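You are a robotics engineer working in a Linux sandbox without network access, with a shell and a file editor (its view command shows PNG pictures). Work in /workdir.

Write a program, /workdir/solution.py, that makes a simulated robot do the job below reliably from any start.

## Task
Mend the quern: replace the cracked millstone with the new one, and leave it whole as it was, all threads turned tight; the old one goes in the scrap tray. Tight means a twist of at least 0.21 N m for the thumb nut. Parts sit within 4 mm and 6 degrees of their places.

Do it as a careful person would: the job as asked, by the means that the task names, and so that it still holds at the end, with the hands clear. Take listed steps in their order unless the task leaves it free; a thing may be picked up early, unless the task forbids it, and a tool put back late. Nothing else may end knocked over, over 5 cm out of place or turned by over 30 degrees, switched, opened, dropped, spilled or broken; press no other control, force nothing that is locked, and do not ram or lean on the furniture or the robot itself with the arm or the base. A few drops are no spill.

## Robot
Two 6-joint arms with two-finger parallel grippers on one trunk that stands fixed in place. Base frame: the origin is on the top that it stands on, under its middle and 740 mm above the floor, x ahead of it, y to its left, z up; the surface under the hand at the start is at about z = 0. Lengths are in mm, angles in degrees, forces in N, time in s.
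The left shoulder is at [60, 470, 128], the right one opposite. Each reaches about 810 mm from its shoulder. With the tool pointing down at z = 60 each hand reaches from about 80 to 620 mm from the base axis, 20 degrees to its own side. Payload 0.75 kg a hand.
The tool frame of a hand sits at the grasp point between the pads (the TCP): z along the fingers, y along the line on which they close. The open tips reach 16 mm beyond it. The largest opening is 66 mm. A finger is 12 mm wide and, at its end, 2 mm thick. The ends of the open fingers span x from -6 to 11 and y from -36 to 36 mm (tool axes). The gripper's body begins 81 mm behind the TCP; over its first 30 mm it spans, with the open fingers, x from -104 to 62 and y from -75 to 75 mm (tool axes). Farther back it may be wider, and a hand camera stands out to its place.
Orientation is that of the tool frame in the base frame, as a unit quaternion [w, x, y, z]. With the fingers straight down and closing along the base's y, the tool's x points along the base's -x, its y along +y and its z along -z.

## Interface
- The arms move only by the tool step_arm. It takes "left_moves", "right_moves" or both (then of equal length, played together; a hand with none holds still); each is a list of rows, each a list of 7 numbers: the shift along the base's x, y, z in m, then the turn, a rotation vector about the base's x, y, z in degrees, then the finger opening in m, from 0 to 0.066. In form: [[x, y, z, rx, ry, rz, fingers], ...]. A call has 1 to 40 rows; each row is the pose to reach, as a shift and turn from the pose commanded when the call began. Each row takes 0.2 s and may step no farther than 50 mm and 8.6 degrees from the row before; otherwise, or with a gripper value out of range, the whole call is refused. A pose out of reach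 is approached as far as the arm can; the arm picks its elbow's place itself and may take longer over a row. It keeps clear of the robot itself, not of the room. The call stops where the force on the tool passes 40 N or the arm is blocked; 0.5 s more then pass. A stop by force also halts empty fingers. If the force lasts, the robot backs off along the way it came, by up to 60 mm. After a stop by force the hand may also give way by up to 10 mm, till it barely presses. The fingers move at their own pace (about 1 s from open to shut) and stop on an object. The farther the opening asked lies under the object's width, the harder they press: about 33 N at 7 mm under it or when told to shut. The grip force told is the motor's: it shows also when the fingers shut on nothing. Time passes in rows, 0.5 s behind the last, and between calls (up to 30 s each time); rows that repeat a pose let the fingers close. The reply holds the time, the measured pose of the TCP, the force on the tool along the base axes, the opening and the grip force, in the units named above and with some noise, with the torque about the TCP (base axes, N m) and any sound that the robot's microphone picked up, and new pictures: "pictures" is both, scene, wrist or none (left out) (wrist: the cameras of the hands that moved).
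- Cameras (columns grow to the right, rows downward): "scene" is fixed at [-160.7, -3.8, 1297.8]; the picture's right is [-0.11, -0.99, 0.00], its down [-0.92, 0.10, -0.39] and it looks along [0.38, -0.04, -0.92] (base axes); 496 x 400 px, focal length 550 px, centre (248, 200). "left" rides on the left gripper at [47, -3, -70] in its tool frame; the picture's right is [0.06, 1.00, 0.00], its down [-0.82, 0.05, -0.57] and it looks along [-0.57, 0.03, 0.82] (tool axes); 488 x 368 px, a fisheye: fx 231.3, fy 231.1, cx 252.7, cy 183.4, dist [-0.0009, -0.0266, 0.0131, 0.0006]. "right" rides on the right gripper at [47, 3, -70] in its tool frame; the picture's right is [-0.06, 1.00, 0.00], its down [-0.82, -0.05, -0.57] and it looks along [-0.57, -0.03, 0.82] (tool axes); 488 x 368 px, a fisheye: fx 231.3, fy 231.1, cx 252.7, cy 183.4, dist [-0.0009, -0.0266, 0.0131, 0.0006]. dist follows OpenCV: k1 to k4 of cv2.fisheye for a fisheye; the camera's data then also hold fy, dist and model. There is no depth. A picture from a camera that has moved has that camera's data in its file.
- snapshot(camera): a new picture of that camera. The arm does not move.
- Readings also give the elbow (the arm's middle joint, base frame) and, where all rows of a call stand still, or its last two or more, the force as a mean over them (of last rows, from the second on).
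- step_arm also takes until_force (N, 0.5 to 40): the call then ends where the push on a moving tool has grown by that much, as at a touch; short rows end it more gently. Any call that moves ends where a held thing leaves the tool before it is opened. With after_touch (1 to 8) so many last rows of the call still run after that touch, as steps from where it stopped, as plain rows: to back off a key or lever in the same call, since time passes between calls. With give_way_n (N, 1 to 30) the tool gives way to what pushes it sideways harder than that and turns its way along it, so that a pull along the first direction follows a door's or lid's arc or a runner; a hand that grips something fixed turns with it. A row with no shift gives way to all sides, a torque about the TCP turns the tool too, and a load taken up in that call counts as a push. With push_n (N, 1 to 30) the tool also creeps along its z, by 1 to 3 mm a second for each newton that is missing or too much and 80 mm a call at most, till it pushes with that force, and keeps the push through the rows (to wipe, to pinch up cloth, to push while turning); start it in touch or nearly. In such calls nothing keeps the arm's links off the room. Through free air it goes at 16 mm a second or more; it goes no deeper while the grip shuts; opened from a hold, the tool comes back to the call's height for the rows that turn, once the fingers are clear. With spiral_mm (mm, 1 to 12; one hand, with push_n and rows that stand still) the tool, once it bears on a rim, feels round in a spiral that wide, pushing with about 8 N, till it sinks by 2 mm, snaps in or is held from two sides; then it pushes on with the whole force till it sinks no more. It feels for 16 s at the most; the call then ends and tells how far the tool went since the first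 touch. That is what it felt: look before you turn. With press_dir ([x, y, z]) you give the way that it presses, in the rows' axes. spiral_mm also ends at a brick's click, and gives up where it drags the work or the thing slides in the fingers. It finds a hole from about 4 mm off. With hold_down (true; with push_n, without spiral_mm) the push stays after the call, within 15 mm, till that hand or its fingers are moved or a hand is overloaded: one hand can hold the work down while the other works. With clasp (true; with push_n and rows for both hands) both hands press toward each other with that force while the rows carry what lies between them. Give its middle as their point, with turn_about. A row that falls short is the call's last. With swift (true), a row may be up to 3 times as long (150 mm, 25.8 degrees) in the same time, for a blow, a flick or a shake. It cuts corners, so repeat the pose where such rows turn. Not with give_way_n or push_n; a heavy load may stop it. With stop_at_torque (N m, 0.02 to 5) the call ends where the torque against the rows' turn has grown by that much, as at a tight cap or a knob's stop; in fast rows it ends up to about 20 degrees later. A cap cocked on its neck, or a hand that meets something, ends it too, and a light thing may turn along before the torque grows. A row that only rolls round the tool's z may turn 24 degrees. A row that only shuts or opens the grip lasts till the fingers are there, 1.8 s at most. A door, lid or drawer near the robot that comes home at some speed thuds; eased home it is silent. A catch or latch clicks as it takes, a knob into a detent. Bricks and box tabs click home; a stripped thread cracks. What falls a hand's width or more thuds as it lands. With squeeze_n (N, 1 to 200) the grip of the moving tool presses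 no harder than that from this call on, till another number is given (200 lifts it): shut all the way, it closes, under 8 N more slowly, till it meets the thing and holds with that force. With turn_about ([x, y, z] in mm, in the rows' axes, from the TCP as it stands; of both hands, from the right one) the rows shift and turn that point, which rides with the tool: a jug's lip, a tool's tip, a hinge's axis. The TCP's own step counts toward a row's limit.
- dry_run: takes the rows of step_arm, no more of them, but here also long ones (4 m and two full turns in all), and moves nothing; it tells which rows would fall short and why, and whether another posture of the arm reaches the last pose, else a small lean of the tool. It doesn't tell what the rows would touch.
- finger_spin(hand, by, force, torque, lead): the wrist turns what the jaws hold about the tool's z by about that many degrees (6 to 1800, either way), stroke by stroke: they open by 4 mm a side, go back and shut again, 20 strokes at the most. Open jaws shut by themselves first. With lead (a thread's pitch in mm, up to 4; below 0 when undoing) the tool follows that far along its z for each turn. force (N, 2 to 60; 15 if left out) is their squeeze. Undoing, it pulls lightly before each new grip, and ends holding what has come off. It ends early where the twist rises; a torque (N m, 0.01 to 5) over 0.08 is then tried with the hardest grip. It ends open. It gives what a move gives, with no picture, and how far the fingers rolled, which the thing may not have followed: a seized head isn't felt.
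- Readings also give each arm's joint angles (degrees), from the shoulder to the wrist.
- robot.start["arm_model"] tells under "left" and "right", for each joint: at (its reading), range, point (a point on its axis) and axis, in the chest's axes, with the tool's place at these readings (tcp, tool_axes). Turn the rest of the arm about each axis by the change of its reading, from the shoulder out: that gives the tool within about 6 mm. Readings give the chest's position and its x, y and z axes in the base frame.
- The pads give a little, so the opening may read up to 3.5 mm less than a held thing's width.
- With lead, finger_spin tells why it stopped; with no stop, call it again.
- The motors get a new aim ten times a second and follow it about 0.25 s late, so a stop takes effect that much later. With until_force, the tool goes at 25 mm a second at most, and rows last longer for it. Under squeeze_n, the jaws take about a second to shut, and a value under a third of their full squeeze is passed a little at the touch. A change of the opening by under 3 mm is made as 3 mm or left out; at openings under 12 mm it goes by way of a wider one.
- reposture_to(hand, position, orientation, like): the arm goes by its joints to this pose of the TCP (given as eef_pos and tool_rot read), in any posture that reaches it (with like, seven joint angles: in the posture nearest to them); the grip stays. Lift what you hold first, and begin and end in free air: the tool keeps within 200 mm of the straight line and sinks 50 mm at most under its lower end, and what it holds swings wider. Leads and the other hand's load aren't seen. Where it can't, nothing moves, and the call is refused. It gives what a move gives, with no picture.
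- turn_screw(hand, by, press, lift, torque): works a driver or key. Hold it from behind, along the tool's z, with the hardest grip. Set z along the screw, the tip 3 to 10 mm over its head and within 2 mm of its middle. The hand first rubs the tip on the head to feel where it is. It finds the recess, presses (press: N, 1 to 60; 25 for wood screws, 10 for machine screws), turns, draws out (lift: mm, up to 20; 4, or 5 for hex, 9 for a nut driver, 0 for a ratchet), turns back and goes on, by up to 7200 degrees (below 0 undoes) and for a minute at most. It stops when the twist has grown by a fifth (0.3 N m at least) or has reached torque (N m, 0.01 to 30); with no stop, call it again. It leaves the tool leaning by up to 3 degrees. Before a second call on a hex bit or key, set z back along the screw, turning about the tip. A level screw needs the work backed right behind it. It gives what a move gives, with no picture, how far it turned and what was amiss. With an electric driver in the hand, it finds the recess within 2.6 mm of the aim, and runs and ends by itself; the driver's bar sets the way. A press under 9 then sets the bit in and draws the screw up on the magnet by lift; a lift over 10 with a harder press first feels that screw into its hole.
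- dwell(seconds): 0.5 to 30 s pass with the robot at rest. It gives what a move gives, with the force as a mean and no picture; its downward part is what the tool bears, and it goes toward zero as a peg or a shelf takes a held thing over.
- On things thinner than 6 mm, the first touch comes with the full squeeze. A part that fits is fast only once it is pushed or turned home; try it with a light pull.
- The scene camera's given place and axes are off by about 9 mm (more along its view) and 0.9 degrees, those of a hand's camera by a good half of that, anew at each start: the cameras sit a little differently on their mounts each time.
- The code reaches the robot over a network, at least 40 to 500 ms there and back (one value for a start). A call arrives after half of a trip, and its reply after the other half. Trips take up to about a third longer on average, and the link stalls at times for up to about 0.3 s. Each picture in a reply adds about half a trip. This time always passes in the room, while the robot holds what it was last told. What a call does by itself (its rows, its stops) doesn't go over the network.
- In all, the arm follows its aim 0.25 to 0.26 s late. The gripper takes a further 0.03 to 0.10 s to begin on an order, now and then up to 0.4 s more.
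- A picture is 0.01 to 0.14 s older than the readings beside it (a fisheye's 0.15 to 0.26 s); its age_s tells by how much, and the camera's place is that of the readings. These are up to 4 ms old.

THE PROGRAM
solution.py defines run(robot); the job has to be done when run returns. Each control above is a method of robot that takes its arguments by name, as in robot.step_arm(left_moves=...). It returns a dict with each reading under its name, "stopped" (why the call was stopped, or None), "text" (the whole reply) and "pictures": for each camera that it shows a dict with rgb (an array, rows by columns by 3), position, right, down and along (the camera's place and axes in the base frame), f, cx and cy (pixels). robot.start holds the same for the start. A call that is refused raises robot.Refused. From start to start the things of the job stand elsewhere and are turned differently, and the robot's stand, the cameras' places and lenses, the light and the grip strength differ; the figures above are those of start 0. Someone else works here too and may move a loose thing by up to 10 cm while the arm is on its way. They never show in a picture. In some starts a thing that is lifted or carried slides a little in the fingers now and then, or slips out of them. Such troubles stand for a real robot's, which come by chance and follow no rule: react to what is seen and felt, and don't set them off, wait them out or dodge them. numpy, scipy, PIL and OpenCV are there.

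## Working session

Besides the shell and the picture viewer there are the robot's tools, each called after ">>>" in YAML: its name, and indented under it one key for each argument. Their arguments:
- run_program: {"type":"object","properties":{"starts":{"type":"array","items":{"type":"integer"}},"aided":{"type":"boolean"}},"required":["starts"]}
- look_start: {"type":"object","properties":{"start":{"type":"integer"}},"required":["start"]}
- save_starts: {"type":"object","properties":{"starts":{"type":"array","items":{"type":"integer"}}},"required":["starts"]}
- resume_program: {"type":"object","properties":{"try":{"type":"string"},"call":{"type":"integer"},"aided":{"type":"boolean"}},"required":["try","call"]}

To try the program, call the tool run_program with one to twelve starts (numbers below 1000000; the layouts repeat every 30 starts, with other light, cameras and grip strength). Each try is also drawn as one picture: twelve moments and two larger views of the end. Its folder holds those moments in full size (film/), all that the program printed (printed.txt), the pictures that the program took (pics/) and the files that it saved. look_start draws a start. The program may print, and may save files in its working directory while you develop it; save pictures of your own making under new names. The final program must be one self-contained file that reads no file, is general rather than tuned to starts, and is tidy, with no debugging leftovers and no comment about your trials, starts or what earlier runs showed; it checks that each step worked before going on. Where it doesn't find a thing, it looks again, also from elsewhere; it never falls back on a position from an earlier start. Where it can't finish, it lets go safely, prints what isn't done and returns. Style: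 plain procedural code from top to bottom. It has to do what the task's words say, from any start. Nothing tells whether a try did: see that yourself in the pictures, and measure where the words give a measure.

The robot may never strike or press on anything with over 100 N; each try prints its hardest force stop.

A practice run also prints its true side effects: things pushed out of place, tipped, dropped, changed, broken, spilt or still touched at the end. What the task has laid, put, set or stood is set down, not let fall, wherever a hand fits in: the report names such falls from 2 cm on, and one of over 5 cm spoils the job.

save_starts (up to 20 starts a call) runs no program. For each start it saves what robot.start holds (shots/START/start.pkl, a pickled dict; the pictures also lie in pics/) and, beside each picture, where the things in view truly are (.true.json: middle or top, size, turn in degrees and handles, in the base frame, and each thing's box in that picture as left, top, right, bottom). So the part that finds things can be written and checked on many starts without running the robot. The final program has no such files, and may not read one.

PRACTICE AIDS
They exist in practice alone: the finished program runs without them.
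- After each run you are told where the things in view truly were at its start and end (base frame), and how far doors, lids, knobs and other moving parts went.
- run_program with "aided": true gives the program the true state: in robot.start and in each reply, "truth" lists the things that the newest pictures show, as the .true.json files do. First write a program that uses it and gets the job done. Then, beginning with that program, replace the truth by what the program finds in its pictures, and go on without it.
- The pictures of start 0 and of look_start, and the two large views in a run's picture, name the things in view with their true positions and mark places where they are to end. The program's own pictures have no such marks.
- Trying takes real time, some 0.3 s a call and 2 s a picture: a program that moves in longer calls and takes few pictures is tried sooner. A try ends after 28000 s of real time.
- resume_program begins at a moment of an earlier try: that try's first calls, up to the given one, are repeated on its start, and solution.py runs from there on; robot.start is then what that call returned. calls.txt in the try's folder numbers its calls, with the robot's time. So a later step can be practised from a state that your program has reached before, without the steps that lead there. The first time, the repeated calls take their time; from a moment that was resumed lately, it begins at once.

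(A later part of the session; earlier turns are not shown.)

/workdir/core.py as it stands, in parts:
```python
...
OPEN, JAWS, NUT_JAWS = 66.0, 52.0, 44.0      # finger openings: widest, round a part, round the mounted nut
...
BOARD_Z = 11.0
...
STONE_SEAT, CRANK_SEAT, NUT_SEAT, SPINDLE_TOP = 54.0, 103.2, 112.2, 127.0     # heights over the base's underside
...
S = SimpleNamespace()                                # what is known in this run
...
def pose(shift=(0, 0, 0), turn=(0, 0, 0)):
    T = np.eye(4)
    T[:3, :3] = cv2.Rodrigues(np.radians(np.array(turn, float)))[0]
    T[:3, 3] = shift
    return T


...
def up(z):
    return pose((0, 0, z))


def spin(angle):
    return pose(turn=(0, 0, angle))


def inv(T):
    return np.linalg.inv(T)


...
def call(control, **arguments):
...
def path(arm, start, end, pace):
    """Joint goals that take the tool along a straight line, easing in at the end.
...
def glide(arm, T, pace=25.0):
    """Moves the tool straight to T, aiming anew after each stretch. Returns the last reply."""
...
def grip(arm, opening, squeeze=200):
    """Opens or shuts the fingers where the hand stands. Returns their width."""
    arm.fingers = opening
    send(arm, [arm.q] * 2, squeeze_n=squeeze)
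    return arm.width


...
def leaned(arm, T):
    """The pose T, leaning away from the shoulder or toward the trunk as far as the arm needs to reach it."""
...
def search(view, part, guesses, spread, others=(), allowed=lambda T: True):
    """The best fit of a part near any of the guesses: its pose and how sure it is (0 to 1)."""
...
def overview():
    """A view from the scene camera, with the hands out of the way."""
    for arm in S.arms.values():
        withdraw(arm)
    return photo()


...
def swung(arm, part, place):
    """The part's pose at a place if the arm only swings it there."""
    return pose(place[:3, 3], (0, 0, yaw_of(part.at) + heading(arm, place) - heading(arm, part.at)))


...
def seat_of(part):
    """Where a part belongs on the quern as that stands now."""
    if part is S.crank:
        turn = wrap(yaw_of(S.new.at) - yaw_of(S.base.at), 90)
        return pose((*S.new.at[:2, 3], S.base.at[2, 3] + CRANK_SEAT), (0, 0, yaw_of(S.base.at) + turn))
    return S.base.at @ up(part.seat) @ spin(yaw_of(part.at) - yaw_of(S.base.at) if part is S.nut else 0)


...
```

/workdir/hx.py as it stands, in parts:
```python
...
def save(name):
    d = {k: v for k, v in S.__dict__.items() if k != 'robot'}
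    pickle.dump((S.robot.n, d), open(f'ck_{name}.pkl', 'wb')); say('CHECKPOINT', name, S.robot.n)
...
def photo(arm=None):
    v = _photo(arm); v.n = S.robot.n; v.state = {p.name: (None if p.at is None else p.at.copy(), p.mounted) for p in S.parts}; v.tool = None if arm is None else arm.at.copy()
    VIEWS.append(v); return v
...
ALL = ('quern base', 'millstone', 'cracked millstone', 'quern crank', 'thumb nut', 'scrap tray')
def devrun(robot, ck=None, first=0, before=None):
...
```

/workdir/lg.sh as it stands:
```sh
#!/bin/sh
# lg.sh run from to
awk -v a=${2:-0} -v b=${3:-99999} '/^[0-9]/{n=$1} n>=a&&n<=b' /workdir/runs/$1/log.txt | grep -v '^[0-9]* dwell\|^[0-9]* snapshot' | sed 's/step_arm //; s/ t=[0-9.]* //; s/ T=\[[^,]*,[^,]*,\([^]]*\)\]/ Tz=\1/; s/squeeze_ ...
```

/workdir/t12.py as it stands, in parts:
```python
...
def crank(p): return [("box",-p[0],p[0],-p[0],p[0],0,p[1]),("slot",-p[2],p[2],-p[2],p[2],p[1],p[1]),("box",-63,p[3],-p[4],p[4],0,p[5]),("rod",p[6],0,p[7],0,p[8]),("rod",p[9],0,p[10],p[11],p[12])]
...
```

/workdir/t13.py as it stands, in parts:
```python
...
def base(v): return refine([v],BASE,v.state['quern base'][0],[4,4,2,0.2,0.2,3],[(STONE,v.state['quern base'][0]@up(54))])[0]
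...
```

```bash
cd /workdir; sh lg.sh 044_start63 355 495 170 | grep -v "rows=2 at" | cut -c1-170
```

```text
356 l rows=3 at=[436.3 155.2 28.9] tilt=[1.2 0.8] j7=-47.8 F=[1.3, 0.7, -5.2] Tz= 0.02 w=29.6/32.9
357 l rows=3 at=[438.4 153. 38.6] tilt=[0.5 0.2] j7=-47.7 F=[1.9, -0.2, -6.1] Tz= 0.03 w=29.6/33.1
358 l rows=4 at=[439.5 152.3 54. ] tilt=[ 0.5 -0.1] j7=-47.5 F=[1.1, 0.0, -5.3] Tz= 0.03 w=29.6/33.1
 crank seen 0.79 [439.9 155.5 37.1] yaw -90.1 tilt 0.6 change [ 0.2 0.1 0.1 -0.3 0.2 0. ]
361 l rows=6 at=[438.5 152.9 179.4] tilt=[ 0.3 -0.3] j7=-48.0 F=[-0.6, 1.1, -4.2] Tz= -0.03 w=29.6/32.9
362 l rows=8 at=[357.6 86.5 189.4] tilt=[-0.2 -0.9] j7=-39.5 F=[-1.5, 2.0, -1.7] Tz= 0.0 w=0.0/25.5 STOPPED stopped in row 5 (left hand): the held thing left the tool; th
364 l rows=3 at=[357.7 86.7 221.4] tilt=[-0.7 -1.4] j7=-39.8 F=[-3.5, 5.1, -3.1] Tz= 0.0 w=52.2/0.0
 crank seen 0.82 [401.9 118.3 11.9] yaw -94.5 tilt 0.3 change [43.5 28.7 0.9 -0. -0.3 -0.4]
367 l rows=18 at=[311.1 336. 252.3] tilt=[-0.4 -2.2] j7=-2.6 F=[2.5, -1.8, 2.4] Tz= 0.02 w=52.2/0.0
368 l rows=8 at=[285.2 441.2 253.4] tilt=[ 0. -0.8] j7=2.7 F=[2.2, -0.7, 1.3] Tz= 0.01 w=52.2/0.0
371 l rows=18 at=[381.7 105.1 175.4] tilt=[0.9 0.3] j7=45.9 F=[-3.4, 5.1, -2.6] Tz= 0.02 w=52.2/0.1
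372 l rows=14 at=[400.8 43.1 165.9] tilt=[ 0.6 -0.1] j7=49.5 F=[-5.2, 6.5, -2.6] Tz= 0.03 w=52.2/0.1
373 l rows=7 at=[397.7 43. 127.3] tilt=[1.1 0.6] j7=49.5 F=[6.6, -7.6, 1.5] Tz= 0.01 w=52.2/0.0
 crank seen 0.75 [401.8 117.5 12. ] yaw -93.9 tilt 0.9 change [-0.1 -0.8 0.1 0.2 -0.6 0.7]
376 l rows=5 at=[396.7 42.2 81.6] tilt=[-0.2 -0.6] j7=50.3 F=[5.2, -6.0, 0.7] Tz= -0.02 w=52.2/0.1
 crank seen 0.76 [402.2 117.9 11.4] yaw -93.8 tilt 1.3 change [ 0.4 0.4 -0.7 -0. -0.4 0. ]
379 l rows=4 at=[397.9 43.1 62. ] tilt=[-0.1 -1.5] j7=51.0 F=[0.2, -1.5, 1.6] Tz= 0.01 w=52.2/0.0
380 l rows=3 at=[398.7 42.2 54.8] tilt=[-0.1 -1.5] j7=51.1 F=[1.5, 0.2, 1.9] Tz= 0.0 w=52.2/0.0
 crank seen 0.78 [402.6 118. 10.7] yaw -93.7 tilt 1.5 change [ 0.5 0.1 -0.7 0.1 -0.1 0.1]
384 l rows=3 at=[396.3 45.6 54.8] tilt=[ 0.9 -1.1] j7=50.5 F=[2.2, -0.9, -5.2] Tz= -0.03 w=19.4/33.1
385 l rows=3 at=[398.4 42.8 65.9] tilt=[ 0.3 -1.4] j7=51.0 F=[3.4, -2.7, -2.7] Tz= -0.03 w=19.4/33.1
386 l rows=4 at=[399.3 41.5 78.4] tilt=[ 0.1 -1.6] j7=50.6 F=[0.0, -0.6, -4.7] Tz= 0.03 w=19.4/32.9
 crank seen 0.77 [403.7 117.2 37.4] yaw -93.8 tilt 1.4 change [-0.5 1.4 -0.2 0.2 0.3 0.1]
389 l rows=16 at=[400.4 39.2 234.3] tilt=[-5. -5.8] j7=49.7 F=[-3.8, 4.0, -4.4] Tz= 0.03 w=19.4/33.1
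390 l rows=23 at=[351.1 207.9 207.5] tilt=[-0.8 0.4] j7=-16.6 F=[4.4, -4.2, -0.5] Tz= 0.0 w=19.4/32.6
391 l rows=10 at=[362.2 204.1 92.8] tilt=[-1.4 -0.8] j7=-16.9 F=[0.3, -0.6, 0.0] Tz= -0.04 w=19.4/32.9
 crank seen 0.69 [425.4 245. 47.7] yaw -147.7 tilt 2.4 change [-2.1 2.1 -2.7 -1.5 0.5 2.3]
394 l rows=5 at=[361.9 203. 69.2] tilt=[ 1.1 -0. ] j7=-17.4 F=[-2.5, 2.5, -2.0] Tz= 0.01 w=19.4/32.7
395 l rows=3 at=[364.5 198.8 64.2] tilt=[ 0.8 -0.9] j7=-17.4 F=[-0.5, 0.1, -0.1] Tz= -0.01 w=19.4/33.4
 crank seen 0.79 [428.2 239.3 11. ] yaw -149.8 tilt 0.3 change [ 0.1 0.7 1.2 0.3 -0.4 0.1]
404 l rows=4 at=[364.4 201. 95.8] tilt=[ 1. -0.5] j7=-17.4 F=[0.3, -1.2, -2.6] Tz= 0.02 w=52.4/0.1
 crank seen 0.71 [427.8 238.8 12.2] yaw -150.0 tilt 0.7 change [-0.4 -0.6 1.2 -0.4 -0.3 -0.2]
407 l rows=6 at=[364.6 201.1 204.7] tilt=[ 1. -0.2] j7=-18.4 F=[-0.4, -0.7, -2.6] Tz= 0.02 w=52.4/0.1
408 l rows=16 at=[290.9 438.9 258.2] tilt=[-0. -1.3] j7=2.8 F=[3.8, -0.4, 0.5] Tz= 0.01 w=52.4/0.2
411 l rows=20 at=[363.5 204.5 134.6] tilt=[ 0.4 -0. ] j7=4.5 F=[-3.1, 2.3, -0.5] Tz= 0.03 w=52.4/0.1
 crank seen 0.75 [427.1 239.3 13.2] yaw -149.8 tilt 1.0 change [-0.7 0.6 1.1 -0. -0.3 0.2]
414 l rows=5 at=[365.5 199. 80.8] tilt=[-0.4 -1. ] j7=4.0 F=[0.7, -0.3, 2.6] Tz= 0.01 w=52.4/0.1
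 crank seen 0.68 [427.5 239.5 12.7] yaw -149.8 tilt 1.3 change [ 0.4 0.2 -0.5 -0. -0.3 0. ]
417 l rows=4 at=[362. 201.5 57.7] tilt=[-0.2 -1.2] j7=4.4 F=[1.1, -0.5, 2.1] Tz= -0.01 w=52.4/0.1
 crank seen 0.70 [427.6 239.5 12.3] yaw -149.9 tilt 1.0 change [ 0.1 -0. -0.4 0.2 0.3 -0.1]
 crank seen 0.72 [428.2 238.7 11.5] yaw -150.4 tilt 0.6 change [ 0.5 -0.7 -0.8 0.4 0.4 -0.5]
430 l rows=3 at=[362.8 199.8 60.6] tilt=[-0.1 -0.7] j7=4.5 F=[0.4, 0.4, -4.7] Tz= -0.03 w=19.4/32.8
431 l rows=5 at=[362.9 199.9 80.1] tilt=[-0.2 -0.7] j7=4.6 F=[-0.2, -0.8, -4.3] Tz= 0.02 w=19.4/32.6
 crank seen 0.71 [427.3 239. 38.1] yaw -149.5 tilt 0.5 change [ 0. 0.8 -0.2 0.1 -0.2 0.8]
434 l rows=7 at=[364.2 197.9 229.6] tilt=[-0.4 -1. ] j7=4.1 F=[-0.8, 0.2, -3.4] Tz= 0.01 w=19.4/32.7
435 l rows=18 at=[242.5 288. 233.7] tilt=[-1.9 0.6] j7=-84.7 F=[2.2, -2.3, -0.3] Tz= 0.0 w=19.4/33.2
436 l rows=11 at=[239.2 288.8 84.9] tilt=[-0.6 0.5] j7=-84.2 F=[-0.5, -0.3, 0.4] Tz= -0.01 w=19.4/33.2
 crank seen 0.67 [277. 224.5 40.9] yaw 119.4 tilt 0.1 change [-0.1 0.3 0.1 0.2 0.1 -0. ]
439 l rows=5 at=[239.9 289.5 66.1] tilt=[-0.3 0.8] j7=-84.2 F=[0.8, 0.4, 0.7] Tz= -0.03 w=19.4/33.0
440 l rows=3 at=[240.3 288.9 61. ] tilt=[-0.3 0.7] j7=-83.8 F=[1.2, 0.0, 0.3] Tz= -0.04 w=19.4/33.0
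 crank seen 0.33 [280. 223.2 11.6] yaw 119.8 tilt 0.5 change [-0.4 -0.4 -0.3 -0.1 0. -0.2]
448 l rows=4 at=[238.8 290.1 97.1] tilt=[-0.7 0.4] j7=-83.2 F=[0.5, 0.5, -2.6] Tz= 0.04 w=52.4/0.0
 crank seen 0.73 [279.4 223.8 13.7] yaw 119.5 tilt 1.0 change [-1. 0.2 1.9 -0.5 1. -0.5]
452 l rows=14 at=[280.2 220.3 113.8] tilt=[0.3 0.3] j7=-9.3 F=[-2.2, 2.4, -1.7] Tz= 0.02 w=52.4/0.0
 crank seen 0.87 [279.8 222.5 13.3] yaw 119.6 tilt 1.9 change [ 0.3 -1.3 -0.4 0.8 1.2 0.1]
455 l rows=5 at=[281.4 218.9 55.4] tilt=[-0.1 1.5] j7=-11.1 F=[0.7, -0.1, 1.2] Tz= -0.01 w=52.4/0.1
 crank seen 0.85 [280.7 222.5 12.4] yaw 119.7 tilt 1.2 change [ 0.9 -0. -0.9 -0.2 -0.6 0.1]
458 l rows=4 at=[281.5 219.8 36. ] tilt=[-0.2 1.4] j7=-11.1 F=[1.3, -0.5, 2.3] Tz= -0.02 w=52.4/0.0
459 l rows=3 at=[282.4 220.5 32.1] tilt=[-0.1 1.3] j7=-11.0 F=[0.4, -0.4, 1.9] Tz= 0.0 w=52.4/0.0
 crank seen 0.86 [281. 222.3 11.6] yaw 119.5 tilt 0.7 change [ 0.3 -0.2 -0.8 -0.3 -0.7 -0.2]
463 l rows=3 at=[281.4 223.2 38.8] tilt=[0.3 1.3] j7=-10.7 F=[0.2, -0.6, -6.0] Tz= 0.0 w=29.6/33.1
464 l rows=5 at=[281.9 221.3 57.9] tilt=[-0.1 1.3] j7=-11.2 F=[0.7, -1.0, -4.9] Tz= 0.01 w=29.6/33.3
 crank seen 0.86 [280.9 222.6 38.1] yaw 119.2 tilt 0.8 change [ 0.1 -0.1 -0.1 -0.3 -0.3 0.1]
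467 l rows=6 at=[282.2 219.4 178.6] tilt=[-0.1 1.4] j7=-10.8 F=[-0.6, -0.1, -4.9] Tz= 0.02 w=29.6/32.7
468 l rows=18 at=[294.1 106.6 176.5] tilt=[0.8 0.8] j7=91.3 F=[-2.6, 4.6, -3.4] Tz= -0.01 w=29.6/32.5
469 l rows=12 at=[299.8 43.6 167.3] tilt=[0. 1.] j7=145.9 F=[-3.1, 5.3, -3.8] Tz= 0.01 w=29.6/32.6
 crank seen 0.77 [298.2 40.8 140.1] yaw -96.6 tilt 1.8 change [-0. 0.5 -0.6 0.5 0. 0.1]
 quern seen 0.90 [297.3 42.6 10.7] yaw -96.6 tilt 0.0
 new millstone seen 0.93 [296.8 42.9 64.9] yaw -96.5 tilt 0.1 change [-0.1 0.1 0. -0. 0. -0. ]
474 l rows=3 at=[296.6 45.5 165.5] tilt=[-1.4 -0.6] j7=147.1 F=[3.3, -6.8, -0.2] Tz= 0.04 w=29.6/33.2
 crank seen 0.75 [296.3 43.1 142.3] yaw -96.8 tilt 0.1 change [ 0. 0.1 -0.2 0.2 0.2 -0. ]
 quern seen 0.91 [297.5 42.5 10.6] yaw -96.7 tilt 0.0
 new millstone seen 1.00 [296.8 42.8 64.8] yaw -96.6 tilt 0.1 change [-0.1 0. 0. -0. -0. -0. ]
 hover [ 0.6 -0.2 1.3 0. -0. 0.2]
478 l rows=3 at=[296.6 45.5 157.9] tilt=[-1.5 -0.6] j7=146.4 F=[1.0, -1.8, 0.0] Tz= 0.0 w=29.6/33.1
 crank seen 0.83 [296.6 42.7 126.3] yaw -97.0 tilt 0.5 change [-0. 0. -0. -0. 0.3 0. ]
 quern seen 0.84 [297.5 42.8 10.2] yaw -96.7 tilt 0.1
 new millstone seen 0.95 [297. 43.2 64.5] yaw -96.6 tilt 0.1 change [ 0.1 0.1 0. -0. 0. 0. ]
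 hover [ 0.4 0.5 1.2 -0.2 -0.5 0.4]
 crank seen 0.79 [296.3 43.6 113.4] yaw -96.8 tilt 0.3 change [ 0. -0.1 0.1 -0.1 -0.3 0. ]
 quern seen 0.79 [297.3 42.4 10.3] yaw -96.8 tilt 0.0
 new millstone seen 0.89 [296.7 43. 64.6] yaw -96.7 tilt 0.1 change [-0. 0.2 0. -0. 0. -0. ]
 slip_on 0 True -0.05980034837317305
 truth millstone [300.0, 44.0, 94.0] yaw -96.0 tilt 0
 truth quern crank [299.0, 42.0, 140.0] yaw -96.0 tilt 1
 truth thumb nut [393.0, 262.0, 18.0] yaw -156.0 tilt 0
 truth quern base [299.0, 34.0, 75.0] yaw -96.0 tilt 0
493 l rows=4 at=[296.5 47.3 176.1] tilt=[-1.4 -0.7] j7=146.5 F=[0.0, -0.9, -2.4] Tz= 0.01 w=52.5/0.0
 quern seen 0.90 [297.3 42.8 10.9] yaw -96.6 tilt 0.1
 crank seen 0.82 [296.1 43.4 114.8] yaw -96.7 tilt 0.1 change [-1.1 0.5 0.6 0. -0. -0.2]
 truth quern base [299.0, 34.0, 75.0] yaw -96.0 tilt 0
 truth millstone [300.0, 44.0, 94.0] yaw -96.0 tilt 0
 truth cracked millstone [252.0, -149.0, 44.0] yaw -109.0 tilt 0
 truth quern crank [299.0, 42.0, 140.0] yaw -96.0 tilt 0
 truth thumb nut [393.0, 262.0, 18.0] yaw -156.0 tilt 0
 truth scrap tray [250.0, -146.0, 22.0] yaw -94.0 tilt 0
 CHECKPOINT 5 495
```

```bash
cd /workdir; python3 - <<'E'
import glob,re
for f in sorted(glob.glob('runs/0[2-9]*/log.txt')):
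    L=open(f).read().split('\n'); base=None
    for i,l in enumerate(L):
        m=re.search(r'truth quern base \[(.*?), (.*?),',l)
        if m: base=(float(m[1]),float(m[2]))
        if 'held thing left' in l or 'heard' in l:
            at=re.search(r'at=\[(.*?)\]',l); nxt=[x.strip()[:75] for x in L[i+1:i+14] if ' seen ' in x or 'spotted' in x][:2]
            ck=[x.split()[1] for x in L[:i] if 'CHECKPOINT' in x][-1:]
            print(f[5:-8],l.split()[0],'ck',ck,'base',base,'at',at and at[1],'|',re.findall('heard: .*',l),nxt)
E
```

```text
021_start10 353 ck ['4'] base (290.0, 74.0) at 174.9 205.1 155.1 | [] ['crank seen 0.85 [163.8 203.7  12.1] yaw -78.4 tilt 0.8 change [-11.   -4.8 ', 'crank seen 0.80 [163.9 202.7  11.6] yaw -78.3 tilt 0.6 change [ 0.1 -1.  -0']
021_start11 289 ck ['3'] base (286.0, -36.0) at 204.1 217.4 183.5 | [] ['new millstone seen 0.79 [205.3 221.8  11.6] yaw 98.9 tilt 0.6 change [ 0.8 ', 'new millstone seen 0.86 [205.  221.1  11.5] yaw 98.9 tilt 0.4 change [-0.3 ']
021_start14 143 ck ['0'] base (335.0, 81.0) at 330.   92.7 169.4 | [] ['quern seen 0.91 [327.3  95.9  10.7] yaw -77.0 tilt 0.0', 'thumb nut seen 0.91 [327.   95.9 131. ] yaw -117.1 tilt 0.0 change [-0.3 -0']
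021_start14 163 ck ['0'] base (335.0, 81.0) at 327.1  95.4 176.9 | [] ['quern seen 0.93 [327.1  95.8  10.4] yaw -77.0 tilt 0.0', 'thumb nut seen 0.80 [327.1  95.3 131.5] yaw -117.0 tilt 0.0 change [-0.  -0']
021_start14 184 ck ['0'] base (335.0, 81.0) at 326.8  95.  173.6 | [] ['quern seen 0.90 [327.2  96.5  10.7] yaw -77.2 tilt 0.0', 'thumb nut seen 0.80 [327.1  95.9 131.8] yaw -117.0 tilt 0.0 change [-0.1 -0']
021_start14 206 ck ['0'] base (335.0, 81.0) at 327.4  95.  179.5 | [] ['quern seen 0.92 [323.7  99.2  10.7] yaw -76.1 tilt 0.0', 'thumb nut seen 0.85 [323.6  98.7 131.5] yaw -116.0 tilt 0.0 change [-0.1 -0']
021_start14 226 ck ['0'] base (335.0, 81.0) at 322.6  99.8 181.7 | [] ['quern seen 0.89 [320.9 102.8  10.6] yaw -76.4 tilt 0.0', 'thumb nut seen 0.78 [320.7 102.3 131.7] yaw -116.2 tilt 0.0 change [-0.2 -0']
021_start14 247 ck ['0'] base (335.0, 81.0) at 319.2 105.5 177.5 | [] ['quern seen 0.89 [319.6 104.8  10.6] yaw -76.4 tilt 0.0', 'thumb nut seen 0.82 [319.5 104.4 131.7] yaw -116.3 tilt 0.0 change [-0.  -0']
021_start35 158 ck ['0'] base (355.0, -54.0) at 356.6 -45.2 175.8 | [] ['quern seen 0.91 [357.7 -46.   10.8] yaw -74.7 tilt 0.0', 'thumb nut seen 0.92 [357.7 -46.1 131.2] yaw -114.1 tilt 0.0 change [-0.  -0']
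021_start35 180 ck ['0'] base (355.0, -54.0) at 358.2 -46.9 180.3 | [] ['quern seen 0.86 [354.5 -48.4  10.9] yaw -73.6 tilt 0.0', 'thumb nut seen 0.80 [354.9 -48.3 131.3] yaw -112.7 tilt 0.0 change [ 0.4  0']
021_start35 200 ck ['0'] base (355.0, -54.0) at 353.9 -49.9 184.8 | [] ['quern seen 0.90 [352.9 -50.8  10.7] yaw -73.4 tilt 0.0', 'thumb nut seen 0.83 [353.2 -50.7 131.1] yaw -112.1 tilt 0.0 change [ 0.3  0']
021_start35 222 ck ['0'] base (355.0, -54.0) at 353.5 -50.8 192.9 | [] ['quern seen 0.91 [351.8 -52.7  11. ] yaw -73.7 tilt 0.0', 'thumb nut seen 0.82 [352.  -52.6 131.3] yaw -112.6 tilt 0.0 change [ 0.2  0']
021_start35 242 ck ['0'] base (355.0, -54.0) at 350.7 -54.6 171.1 | [] ['quern seen 0.84 [348.9 -56.4  11. ] yaw -74.0 tilt 0.0', 'thumb nut seen 0.91 [349.2 -56.4 131.4] yaw -113.0 tilt 0.0 change [ 0.4  0']
021_start35 276 ck ['0'] base (355.0, -54.0) at 346.4 -57.3 196.  | [] ['quern seen 0.94 [346.7 -60.1  11.1] yaw -74.2 tilt 0.0', 'thumb nut seen 0.71 [346.8 -60.1 131.5] yaw -112.8 tilt 0.0 change [ 0.1 -0']
021_start4 416 ck ['2'] base (360.0, 42.0) at  292.9 -321.8  222.6 | ['heard: thud'] ['cracked millstone seen 0.68 [ 287.2 -367.4    6.5] yaw 16.3 tilt 1.7 change', 'cracked millstone seen 0.76 [ 287.9 -367.8    2.3] yaw 18.9 tilt 0.1 change']
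028_start14 216 ck ['1'] base (335.0, 84.0) at 262.7 260.3 106.  | ['heard: thud'] ['crank seen 0.81 [260.  259.9  12.3] yaw 0.1 tilt 1.0 change [-1.  -0.4  1.3', 'crank seen 0.80 [260.2 259.6  12.1] yaw -0.0 tilt 1.4 change [ 0.1 -0.3 -0.']
028_start15 167 ck ['0'] base (299.0, -4.0) at 263.5 155.  207.  | ['heard: thud'] ['thumb nut seen 0.82 [260.  154.9  11.6] yaw 143.0 tilt 0.0 change [-1.2  0.', 'thumb nut seen 0.72 [260.7 155.5  12.1] yaw 143.0 tilt 0.0 change [ 0.6  0.']
028_start15 456 ck ['5'] base (297.0, -2.0) at 282.6 -10.3 139.4 | [] ['quern seen 0.80 [301.2   7.2  10.6] yaw -100.8 tilt 0.0', 'thumb nut seen 0.94 [301.4   7.1 131.2] yaw 80.7 tilt 0.0 change [ 0.2 -0.1']
029_start14 322 ck ['3'] base (335.0, 84.0) at 109.8 168.6  83.3 | [] ['new millstone seen 0.90 [119.1 167.6   8.1] yaw 172.6 tilt 9.7 change [ 1.6', 'new millstone seen 0.92 [119.1 167.5   7.7] yaw 172.5 tilt 9.8 change [-0.2']
031_start37 249 ck ['2'] base (313.0, 54.0) at 313.7  60.7 190.  | [] ['quern seen 0.90 [315.9  57.9  10.6] yaw -91.3 tilt 0.0', 'cracked millstone seen 0.73 [315.6  58.3  65.3] yaw -90.8 tilt 0.1 change [']
032_start35 299 ck [] base None at 183.8 169.4  89.7 | [] ['new millstone seen 0.70 [185.5 175.1  11.8] yaw 74.3 tilt 0.4 change [  1. ', 'new millstone seen 0.78 [185.8 175.3  12. ] yaw -46.0 tilt 0.5 change [ 0.2']
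034_start31 392 ck ['5'] base (320.0, 43.0) at 244.5 215.8 142.2 | [] ['thumb nut seen 0.85 [243.4 215.5  11.8] yaw -15.0 tilt 0.0 change [-0.7  0.', 'thumb nut seen 0.77 [243.  215.2  12.2] yaw -15.0 tilt 0.1 change [-0.4 -0.']
035_start40 178 ck ['0'] base (292.0, 73.0) at 150.2 158.  202.6 | ['heard: thud'] ['thumb nut seen 0.77 [151.9 157.5  10.9] yaw 0.1 tilt 0.0 change [ 1.1 -1.3 ', 'thumb nut seen 0.69 [151.6 157.4  11.4] yaw 0.1 tilt 0.0 change [-0.3 -0.1 ']
035_start40 198 ck ['0'] base (292.0, 73.0) at 151.9 158.4 176.6 | [] ['thumb nut seen 0.82 [140.9 164.8  11.1] yaw -0.0 tilt 0.0 change [-10.8   6', 'thumb nut seen 0.72 [140.5 164.4  11.4] yaw 0.0 tilt 0.1 change [-0.4 -0.4 ']
038_start69 326 ck ['4'] base (323.0, 18.0) at 367.2 203.8  56.3 | [] ['crank seen 0.81 [362.2 204.9  10. ] yaw -0.6 tilt 0.2 change [-0.9  0.6 -1.', 'crank seen 0.86 [361.8 204.8  10.2] yaw -0.6 tilt 0.1 change [-0.4 -0.1  0.']
038_start69 348 ck ['4'] base (323.0, 18.0) at 354.3 145.2 180.1 | ['heard: thud'] ['crank seen 0.88 [364.2 188.4  11.8] yaw -12.7 tilt 0.6 change [12.  42.   0', 'crank seen 0.83 [364.9 188.2  11.1] yaw -12.9 tilt 1.0 change [ 0.7 -0.2 -0']
038_start71 268 ck ['3'] base (286.0, -34.0) at 204.1 217.4 212.6 | ['heard: thud'] ['new millstone seen 0.75 [203.9 221.1  11.8] yaw 102.4 tilt 0.2 change [ 0.2', 'new millstone seen 0.81 [204.3 220.5  11.9] yaw 103.0 tilt 0.1 change [ 0.1']
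038_start71 346 ck ['4'] base (286.0, -34.0) at  431.8 -130.2  183.5 | ['heard: thud'] ['crank seen 0.90 [ 431.7 -133.2   12.1] yaw -89.1 tilt 0.3 change [-0.2 -1. ', 'crank seen 0.82 [ 431.8 -132.6   11.7] yaw -89.2 tilt 0.7 change [ 0.1  0.6']
038_start74 369 ck ['4'] base (334.0, 82.0) at 262.5 254.2 155.7 | [] ['crank seen 0.86 [258.4 235.9  12. ] yaw -0.2 tilt 0.9 change [ -0.9 -18.1  ', 'crank seen 0.72 [343.6 211.   12.2] yaw 0.1 tilt 1.1 change [ 85.1 -25.    ']
043_start76 315 ck ['3'] base (296.0, 55.0) at 258.9 277.2 208.3 | ['heard: thud'] ['new millstone seen 0.77 [254.4 275.1  12.4] yaw -50.6 tilt 0.4 change [-4.1', 'new millstone seen 0.84 [255.4 274.7  12.2] yaw -51.1 tilt 0.2 change [ 0.7']
044_start63 362 ck ['4'] base (299.0, 34.0) at 357.6  86.5 189.4 | ['heard: thud'] ['crank seen 0.82 [401.9 118.3  11.9] yaw -94.5 tilt 0.3 change [43.5 28.7  0']
```

```bash
cd /workdir; cat > drop.py <<'E'
"""dev: let the held part go at an offset from the spindle; queue in queue.txt: run ck dist angle"""
from hx import *
def run(robot):
    Q=open('/workdir/queue.txt').read().strip().split('\n'); open('/workdir/queue.txt','w').write('\n'.join(Q[1:])+'\n')
    name,k,dist,ang=Q[0].split(); k=int(k); dist=float(dist); ang=float(ang); print('EXP',Q[0])
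    _travel=core.travel
    class Done(Exception): pass
    def travel(arm,T,pace=28.0):
        if arm.load is None: return _travel(arm,T,pace)
        part=arm.load
        away=(T[:2,3] if part.home is None else part.home[:2,3])-S.base.at[:2,3]
        a=np.degrees(np.arctan2(away[1],away[0]))+ang
        top=BOARD_Z+(CRANK_SEAT+49 if S.crank.mounted else SPINDLE_TOP)+14+part.grasp.hang+8*part.heavy
        goal=(swung(arm,part,S.base.at) if part.home is None else seat_of(part) if part is not S.nut else swung(arm,part,S.base.at))@inv(arm.held)
        goal[2,3]=top; goal=pose(spin(a)[:3,0]*dist)@goal
        _travel(arm,leaned(arm,goal),pace)
        arm.load=None; grip(arm,JAWS); call('dwell',seconds=2)
        save('drop')
        glide(arm, leaned(arm, up(30) @ arm.at), 15); core.photo(arm); overview()
        for n in ALL:
            t=S.robot.T.get(n); b=S.robot.T['quern base']
            if t and n!='scrap tray': print(n,t['centre'],'yaw',t['yaw'],'tilt',t['tilt'])
        raise Done
    core.travel=travel
    try: devrun(robot,f'{name}/ck_{k}.pkl',k)
    except Done: pass
E
cat > solution.py <<'E'
import sys; sys.path.insert(0, '/workdir')
from drop import run
E
printf '044_start70 5 35 0\n044_start70 5 55 0\n044_start70 5 72 0\n044_start70 1 30 0\n044_start70 1 60 0\n044_start70 1 90 0\n044_start70 2 30 0\n044_start70 2 65 0\n044_start70 2 100 0\n' > queue.txt
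```

```text
(no output)
```

>>> resume_program:
  try: "044_start70"
  call: 383
  aided: true

```text
start 70: the program ran to its end; ended at 603 s after 31 calls; force stops 0; side effects: none; picture: runs/045_start70/film.png
truly, at the start (base frame, mm): quern base middle [293.0, 71.0, 75.0], turned -107.0 degrees; millstone middle [275.0, 271.0, 40.0], turned 146.0 degrees; quern crank middle [295.0, 78.0, 140.0], turned -107.0 degrees; thumb nut middle [295.0, 80.0, 130.0], turned -107.0 degrees; cracked millstone middle [295.0, 80.0, 94.0], turned -107.0 degrees; scrap top [263.0, -139.0, 15.0], turned -79.0 degrees; scrap tray middle [263.0, -139.0, 22.0], turned -79.0 degrees; quern board middle [294.0, 64.0, 6.0], turned -79.0 degrees; quern leaflet middle [636.0, 36.0, 133.0], turned -84.0 degrees
truly, at the end (base frame, mm): quern base middle [292.0, 71.0, 75.0], turned -107.0 degrees; millstone middle [295.0, 80.0, 94.0], turned -107.0 degrees; quern crank middle [294.0, 78.0, 140.0], turned -107.0 degrees; thumb nut middle [309.0, 106.0, 131.0], turned 174.0 degrees; cracked millstone middle [259.0, -142.0, 44.0], turned -154.0 degrees; scrap top [263.0, -139.0, 15.0], turned -79.0 degrees; scrap tray middle [263.0, -139.0, 22.0], turned -79.0 degrees
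EXP 044_start70 5 35 0
CHECKPOINT drop 408
quern base [292.0, 71.0, 75.0] yaw -107.0 tilt 0
millstone [295.0, 80.0, 94.0] yaw -107.0 tilt 0
cracked millstone [259.0, -142.0, 44.0] yaw -154.0 tilt 0
quern crank [294.0, 78.0, 140.0] yaw -107.0 tilt 0
thumb nut [309.0, 106.0, 131.0] yaw 174.0 tilt 0
calls 414 real 38 cpu 1
```

>>> resume_program:
  try: "044_start70"
  call: 383
  aided: true

```text
start 70: the program ran to its end; ended at 600 s after 27 calls; force stops 0; side effects: none; picture: runs/046_start70/film.png
truly, at the start (base frame, mm): quern base middle [293.0, 71.0, 75.0], turned -107.0 degrees; millstone middle [275.0, 271.0, 40.0], turned 146.0 degrees; quern crank middle [295.0, 78.0, 140.0], turned -107.0 degrees; thumb nut middle [295.0, 80.0, 130.0], turned -107.0 degrees; cracked millstone middle [295.0, 80.0, 94.0], turned -107.0 degrees; scrap top [263.0, -139.0, 15.0], turned -79.0 degrees; scrap tray middle [263.0, -139.0, 22.0], turned -79.0 degrees; quern board middle [294.0, 64.0, 6.0], turned -79.0 degrees; quern leaflet middle [636.0, 36.0, 133.0], turned -84.0 degrees
truly, at the end (base frame, mm): quern base middle [292.0, 71.0, 75.0], turned -107.0 degrees; millstone middle [295.0, 80.0, 94.0], turned -107.0 degrees; quern crank middle [294.0, 78.0, 140.0], turned -107.0 degrees; thumb nut middle [396.0, 257.0, 18.0], turned -118.0 degrees; cracked millstone middle [259.0, -142.0, 44.0], turned -154.0 degrees; scrap top [263.0, -139.0, 15.0], turned -79.0 degrees; scrap tray middle [263.0, -139.0, 22.0], turned -79.0 degrees
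EXP 044_start70 5 55 0
CHECKPOINT drop 404
quern base [292.0, 71.0, 75.0] yaw -107.0 tilt 0
millstone [295.0, 80.0, 94.0] yaw -107.0 tilt 0
cracked millstone [259.0, -142.0, 44.0] yaw -154.0 tilt 0
quern crank [294.0, 78.0, 140.0] yaw -107.0 tilt 0
thumb nut [396.0, 257.0, 18.0] yaw -118.0 tilt 0
calls 410 real 40 cpu 1
```

>>> resume_program:
  try: "044_start70"
  call: 383
  aided: true

```text
start 70: the program ran to its end; ended at 626 s after 49 calls; force stops 0; side effects: none; picture: runs/047_start70/film.png
truly, at the start (base frame, mm): quern base middle [293.0, 71.0, 75.0], turned -107.0 degrees; millstone middle [275.0, 271.0, 40.0], turned 146.0 degrees; quern crank middle [295.0, 78.0, 140.0], turned -107.0 degrees; thumb nut middle [295.0, 80.0, 130.0], turned -107.0 degrees; cracked millstone middle [295.0, 80.0, 94.0], turned -107.0 degrees; scrap top [263.0, -139.0, 15.0], turned -79.0 degrees; scrap tray middle [263.0, -139.0, 22.0], turned -79.0 degrees; quern board middle [294.0, 64.0, 6.0], turned -79.0 degrees; quern leaflet middle [636.0, 36.0, 133.0], turned -84.0 degrees
truly, at the end (base frame, mm): quern base middle [292.0, 71.0, 75.0], turned -107.0 degrees; millstone middle [294.0, 80.0, 94.0], turned -107.0 degrees; quern crank middle [294.0, 78.0, 140.0], turned -107.0 degrees; thumb nut middle [376.0, 246.0, 18.0], turned 178.0 degrees; cracked millstone middle [259.0, -142.0, 44.0], turned -154.0 degrees; scrap top [263.0, -139.0, 15.0], turned -79.0 degrees; scrap tray middle [263.0, -139.0, 22.0], turned -79.0 degrees
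EXP 044_start70 5 72 0
The thumb nut slipped out of the fingers; looking for it.
CHECKPOINT drop 426
quern base [292.0, 71.0, 75.0] yaw -107.0 tilt 0
millstone [294.0, 80.0, 94.0] yaw -107.0 tilt 0
cracked millstone [259.0, -142.0, 44.0] yaw -154.0 tilt 0
quern crank [294.0, 78.0, 140.0] yaw -107.0 tilt 0
thumb nut [376.0, 246.0, 18.0] yaw 178.0 tilt 0
calls 432 real 76 cpu 5
```

>>> resume_program:
  try: "044_start70"
  call: 189
  aided: true

```text
start 70: the program ran to its end; ended at 345 s after 28 calls; force stops 0; side effects: none; picture: runs/048_start70/film.png
truly, at the start (base frame, mm): quern base middle [293.0, 71.0, 75.0], turned -107.0 degrees; millstone middle [275.0, 271.0, 40.0], turned 146.0 degrees; quern crank middle [295.0, 78.0, 140.0], turned -107.0 degrees; thumb nut middle [295.0, 80.0, 130.0], turned -107.0 degrees; cracked millstone middle [295.0, 80.0, 94.0], turned -107.0 degrees; scrap top [263.0, -139.0, 15.0], turned -79.0 degrees; scrap tray middle [263.0, -139.0, 22.0], turned -79.0 degrees; quern board middle [294.0, 64.0, 6.0], turned -79.0 degrees; quern leaflet middle [636.0, 36.0, 133.0], turned -84.0 degrees
truly, at the end (base frame, mm): quern base middle [293.0, 72.0, 75.0], turned -107.0 degrees; millstone middle [275.0, 272.0, 40.0], turned 146.0 degrees; quern crank middle [157.0, 148.0, 36.0], turned -127.0 degrees; thumb nut middle [364.0, 244.0, 18.0], turned -161.0 degrees; cracked millstone middle [295.0, 81.0, 94.0], turned -107.0 degrees; scrap top [263.0, -139.0, 15.0], turned -79.0 degrees; scrap tray middle [263.0, -139.0, 22.0], turned -79.0 degrees; quern board middle [294.0, 64.0, 6.0], turned -79.0 degrees
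EXP 044_start70 1 30 0
CHECKPOINT drop 211
quern base [293.0, 72.0, 75.0] yaw -107.0 tilt 0
millstone [275.0, 272.0, 40.0] yaw 146.0 tilt 0
cracked millstone [295.0, 81.0, 94.0] yaw -107.0 tilt 0
quern crank [157.0, 148.0, 36.0] yaw -127.0 tilt 0
thumb nut [364.0, 244.0, 18.0] yaw -161.0 tilt 0
calls 217 real 49 cpu 3
```

>>> resume_program:
  try: "044_start70"
  call: 189
  aided: true

```text
start 70: the program ran to its end; ended at 348 s after 30 calls; force stops 0; side effects: none; picture: runs/049_start70/film.png
truly, at the start (base frame, mm): quern base middle [293.0, 71.0, 75.0], turned -107.0 degrees; millstone middle [275.0, 271.0, 40.0], turned 146.0 degrees; quern crank middle [295.0, 78.0, 140.0], turned -107.0 degrees; thumb nut middle [295.0, 80.0, 130.0], turned -107.0 degrees; cracked millstone middle [295.0, 80.0, 94.0], turned -107.0 degrees; scrap top [263.0, -139.0, 15.0], turned -79.0 degrees; scrap tray middle [263.0, -139.0, 22.0], turned -79.0 degrees; quern board middle [294.0, 64.0, 6.0], turned -79.0 degrees; quern leaflet middle [636.0, 36.0, 133.0], turned -84.0 degrees
truly, at the end (base frame, mm): quern base middle [293.0, 72.0, 75.0], turned -107.0 degrees; millstone middle [275.0, 272.0, 40.0], turned 146.0 degrees; quern crank middle [174.0, 172.0, 20.0], turned -156.0 degrees; thumb nut middle [364.0, 244.0, 18.0], turned -161.0 degrees; cracked millstone middle [295.0, 81.0, 94.0], turned -107.0 degrees; scrap top [263.0, -139.0, 15.0], turned -79.0 degrees; scrap tray middle [263.0, -139.0, 22.0], turned -79.0 degrees
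EXP 044_start70 1 60 0
CHECKPOINT drop 213
quern base [293.0, 72.0, 75.0] yaw -107.0 tilt 0
millstone [275.0, 272.0, 40.0] yaw 146.0 tilt 0
cracked millstone [295.0, 81.0, 94.0] yaw -107.0 tilt 0
quern crank [174.0, 172.0, 20.0] yaw -156.0 tilt 110
thumb nut [364.0, 244.0, 18.0] yaw -161.0 tilt 0
calls 219 real 45 cpu 3
```

>>> resume_program:
  try: "044_start70"
  call: 189
  aided: true

```text
start 70: the program ran to its end; ended at 350 s after 32 calls; force stops 0; side effects: none; picture: runs/050_start70/film.png
truly, at the start (base frame, mm): quern base middle [293.0, 71.0, 75.0], turned -107.0 degrees; millstone middle [275.0, 271.0, 40.0], turned 146.0 degrees; quern crank middle [295.0, 78.0, 140.0], turned -107.0 degrees; thumb nut middle [295.0, 80.0, 130.0], turned -107.0 degrees; cracked millstone middle [295.0, 80.0, 94.0], turned -107.0 degrees; scrap top [263.0, -139.0, 15.0], turned -79.0 degrees; scrap tray middle [263.0, -139.0, 22.0], turned -79.0 degrees; quern board middle [294.0, 64.0, 6.0], turned -79.0 degrees; quern leaflet middle [636.0, 36.0, 133.0], turned -84.0 degrees
truly, at the end (base frame, mm): quern base middle [293.0, 72.0, 75.0], turned -107.0 degrees; millstone middle [275.0, 272.0, 40.0], turned 146.0 degrees; quern crank middle [234.0, 144.0, 66.0], turned -107.0 degrees; thumb nut middle [364.0, 244.0, 18.0], turned -161.0 degrees; cracked millstone middle [295.0, 81.0, 94.0], turned -107.0 degrees; scrap top [263.0, -139.0, 15.0], turned -79.0 degrees; scrap tray middle [263.0, -139.0, 22.0], turned -79.0 degrees
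EXP 044_start70 1 90 0
CHECKPOINT drop 215
quern base [293.0, 72.0, 75.0] yaw -107.0 tilt 0
millstone [275.0, 272.0, 40.0] yaw 146.0 tilt 0
cracked millstone [295.0, 81.0, 94.0] yaw -107.0 tilt 0
quern crank [234.0, 144.0, 66.0] yaw -107.0 tilt 0
thumb nut [364.0, 244.0, 18.0] yaw -161.0 tilt 0
calls 221 real 54 cpu 3
```

>>> resume_program:
  try: "044_start70"
  call: 223
  aided: true

```text
start 70: the program ran to its end; ended at 409 s after 34 calls; force stops 0; side effects: mm stone old was dropped, not set down; picture: runs/051_start70/film.png
truly, at the start (base frame, mm): quern base middle [293.0, 71.0, 75.0], turned -107.0 degrees; millstone middle [275.0, 271.0, 40.0], turned 146.0 degrees; quern crank middle [295.0, 78.0, 140.0], turned -107.0 degrees; thumb nut middle [295.0, 80.0, 130.0], turned -107.0 degrees; cracked millstone middle [295.0, 80.0, 94.0], turned -107.0 degrees; scrap top [263.0, -139.0, 15.0], turned -79.0 degrees; scrap tray middle [263.0, -139.0, 22.0], turned -79.0 degrees; quern board middle [294.0, 64.0, 6.0], turned -79.0 degrees; quern leaflet middle [636.0, 36.0, 133.0], turned -84.0 degrees
truly, at the end (base frame, mm): quern base middle [292.0, 70.0, 75.0], turned -107.0 degrees; millstone middle [275.0, 272.0, 40.0], turned 146.0 degrees; quern crank middle [178.0, 207.0, 36.0], turned -90.0 degrees; thumb nut middle [364.0, 244.0, 18.0], turned -161.0 degrees; cracked millstone middle [286.0, 28.0, 111.0], turned -118.0 degrees; scrap top [263.0, -138.0, 15.0], turned -79.0 degrees; scrap tray middle [263.0, -138.0, 22.0], turned -79.0 degrees; quern board middle [294.0, 64.0, 6.0], turned -79.0 degrees
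EXP 044_start70 2 30 0
CHECKPOINT drop 251
quern base [292.0, 70.0, 75.0] yaw -107.0 tilt 0
millstone [275.0, 272.0, 40.0] yaw 146.0 tilt 0
cracked millstone [286.0, 28.0, 111.0] yaw -118.0 tilt 61
quern crank [178.0, 207.0, 36.0] yaw -90.0 tilt 0
thumb nut [364.0, 244.0, 18.0] yaw -161.0 tilt 0
calls 257 real 89 cpu 7
```

>>> resume_program:
  try: "044_start70"
  call: 223
  aided: true

```text
start 70: the program ran to its end; ended at 409 s after 34 calls; force stops 0; side effects: mm stone old was dropped, not set down; picture: runs/052_start70/film.png
truly, at the start (base frame, mm): quern base middle [293.0, 71.0, 75.0], turned -107.0 degrees; millstone middle [275.0, 271.0, 40.0], turned 146.0 degrees; quern crank middle [295.0, 78.0, 140.0], turned -107.0 degrees; thumb nut middle [295.0, 80.0, 130.0], turned -107.0 degrees; cracked millstone middle [295.0, 80.0, 94.0], turned -107.0 degrees; scrap top [263.0, -139.0, 15.0], turned -79.0 degrees; scrap tray middle [263.0, -139.0, 22.0], turned -79.0 degrees; quern board middle [294.0, 64.0, 6.0], turned -79.0 degrees; quern leaflet middle [636.0, 36.0, 133.0], turned -84.0 degrees
truly, at the end (base frame, mm): quern base middle [292.0, 70.0, 75.0], turned -107.0 degrees; millstone middle [275.0, 272.0, 40.0], turned 146.0 degrees; quern crank middle [178.0, 207.0, 36.0], turned -90.0 degrees; thumb nut middle [364.0, 244.0, 18.0], turned -161.0 degrees; cracked millstone middle [290.0, -88.0, 41.0], turned 115.0 degrees; scrap top [263.0, -147.0, 15.0], turned -81.0 degrees; scrap tray middle [263.0, -147.0, 22.0], turned -81.0 degrees; quern board middle [294.0, 64.0, 6.0], turned -79.0 degrees
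EXP 044_start70 2 65 0
CHECKPOINT drop 251
quern base [292.0, 70.0, 75.0] yaw -107.0 tilt 0
millstone [275.0, 272.0, 40.0] yaw 146.0 tilt 0
cracked millstone [290.0, -88.0, 41.0] yaw 115.0 tilt 135
quern crank [178.0, 207.0, 36.0] yaw -90.0 tilt 0
thumb nut [364.0, 244.0, 18.0] yaw -161.0 tilt 0
calls 257 real 79 cpu 6
```

>>> resume_program:
  try: "044_start70"
  call: 223
  aided: true

```text
start 70: the program ran to its end; ended at 411 s after 35 calls; force stops 0; side effects: mm stone old was dropped, not set down; picture: runs/053_start70/film.png
truly, at the start (base frame, mm): quern base middle [293.0, 71.0, 75.0], turned -107.0 degrees; millstone middle [275.0, 271.0, 40.0], turned 146.0 degrees; quern crank middle [295.0, 78.0, 140.0], turned -107.0 degrees; thumb nut middle [295.0, 80.0, 130.0], turned -107.0 degrees; cracked millstone middle [295.0, 80.0, 94.0], turned -107.0 degrees; scrap top [263.0, -139.0, 15.0], turned -79.0 degrees; scrap tray middle [263.0, -139.0, 22.0], turned -79.0 degrees; quern board middle [294.0, 64.0, 6.0], turned -79.0 degrees; quern leaflet middle [636.0, 36.0, 133.0], turned -84.0 degrees
truly, at the end (base frame, mm): quern base middle [292.0, 70.0, 75.0], turned -107.0 degrees; millstone middle [275.0, 272.0, 40.0], turned 146.0 degrees; quern crank middle [178.0, 207.0, 36.0], turned -90.0 degrees; thumb nut middle [364.0, 244.0, 18.0], turned -161.0 degrees; cracked millstone middle [362.0, -142.0, 37.0], turned -125.0 degrees; scrap top [262.0, -150.0, 15.0], turned -83.0 degrees; scrap tray middle [262.0, -150.0, 22.0], turned -83.0 degrees; quern board middle [294.0, 64.0, 6.0], turned -79.0 degrees
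EXP 044_start70 2 100 0
CHECKPOINT drop 252
quern base [292.0, 70.0, 75.0] yaw -107.0 tilt 0
millstone [275.0, 272.0, 40.0] yaw 146.0 tilt 0
cracked millstone [362.0, -142.0, 37.0] yaw -125.0 tilt 139
quern crank [178.0, 207.0, 36.0] yaw -90.0 tilt 0
thumb nut [364.0, 244.0, 18.0] yaw -161.0 tilt 0
calls 258 real 83 cpu 6
```

```bash
cd /workdir; python3 - <<'E'
import cv2,numpy as np,glob
ims=[]
for r in (45,49,50,51,52,53):
    fs=sorted(f for f in glob.glob(f'runs/0{r}_start70/pics/*.png') if 'scene' not in f)
    i=cv2.imread(fs[-1]); cv2.putText(i,fs[-1][5:],(4,16),0,0.5,(0,255,255),1); ims.append(i)
cv2.imwrite('v/a.png',np.vstack([np.hstack(ims[:3]),np.hstack(ims[3:])]))
E
```

```text
(no output)
```

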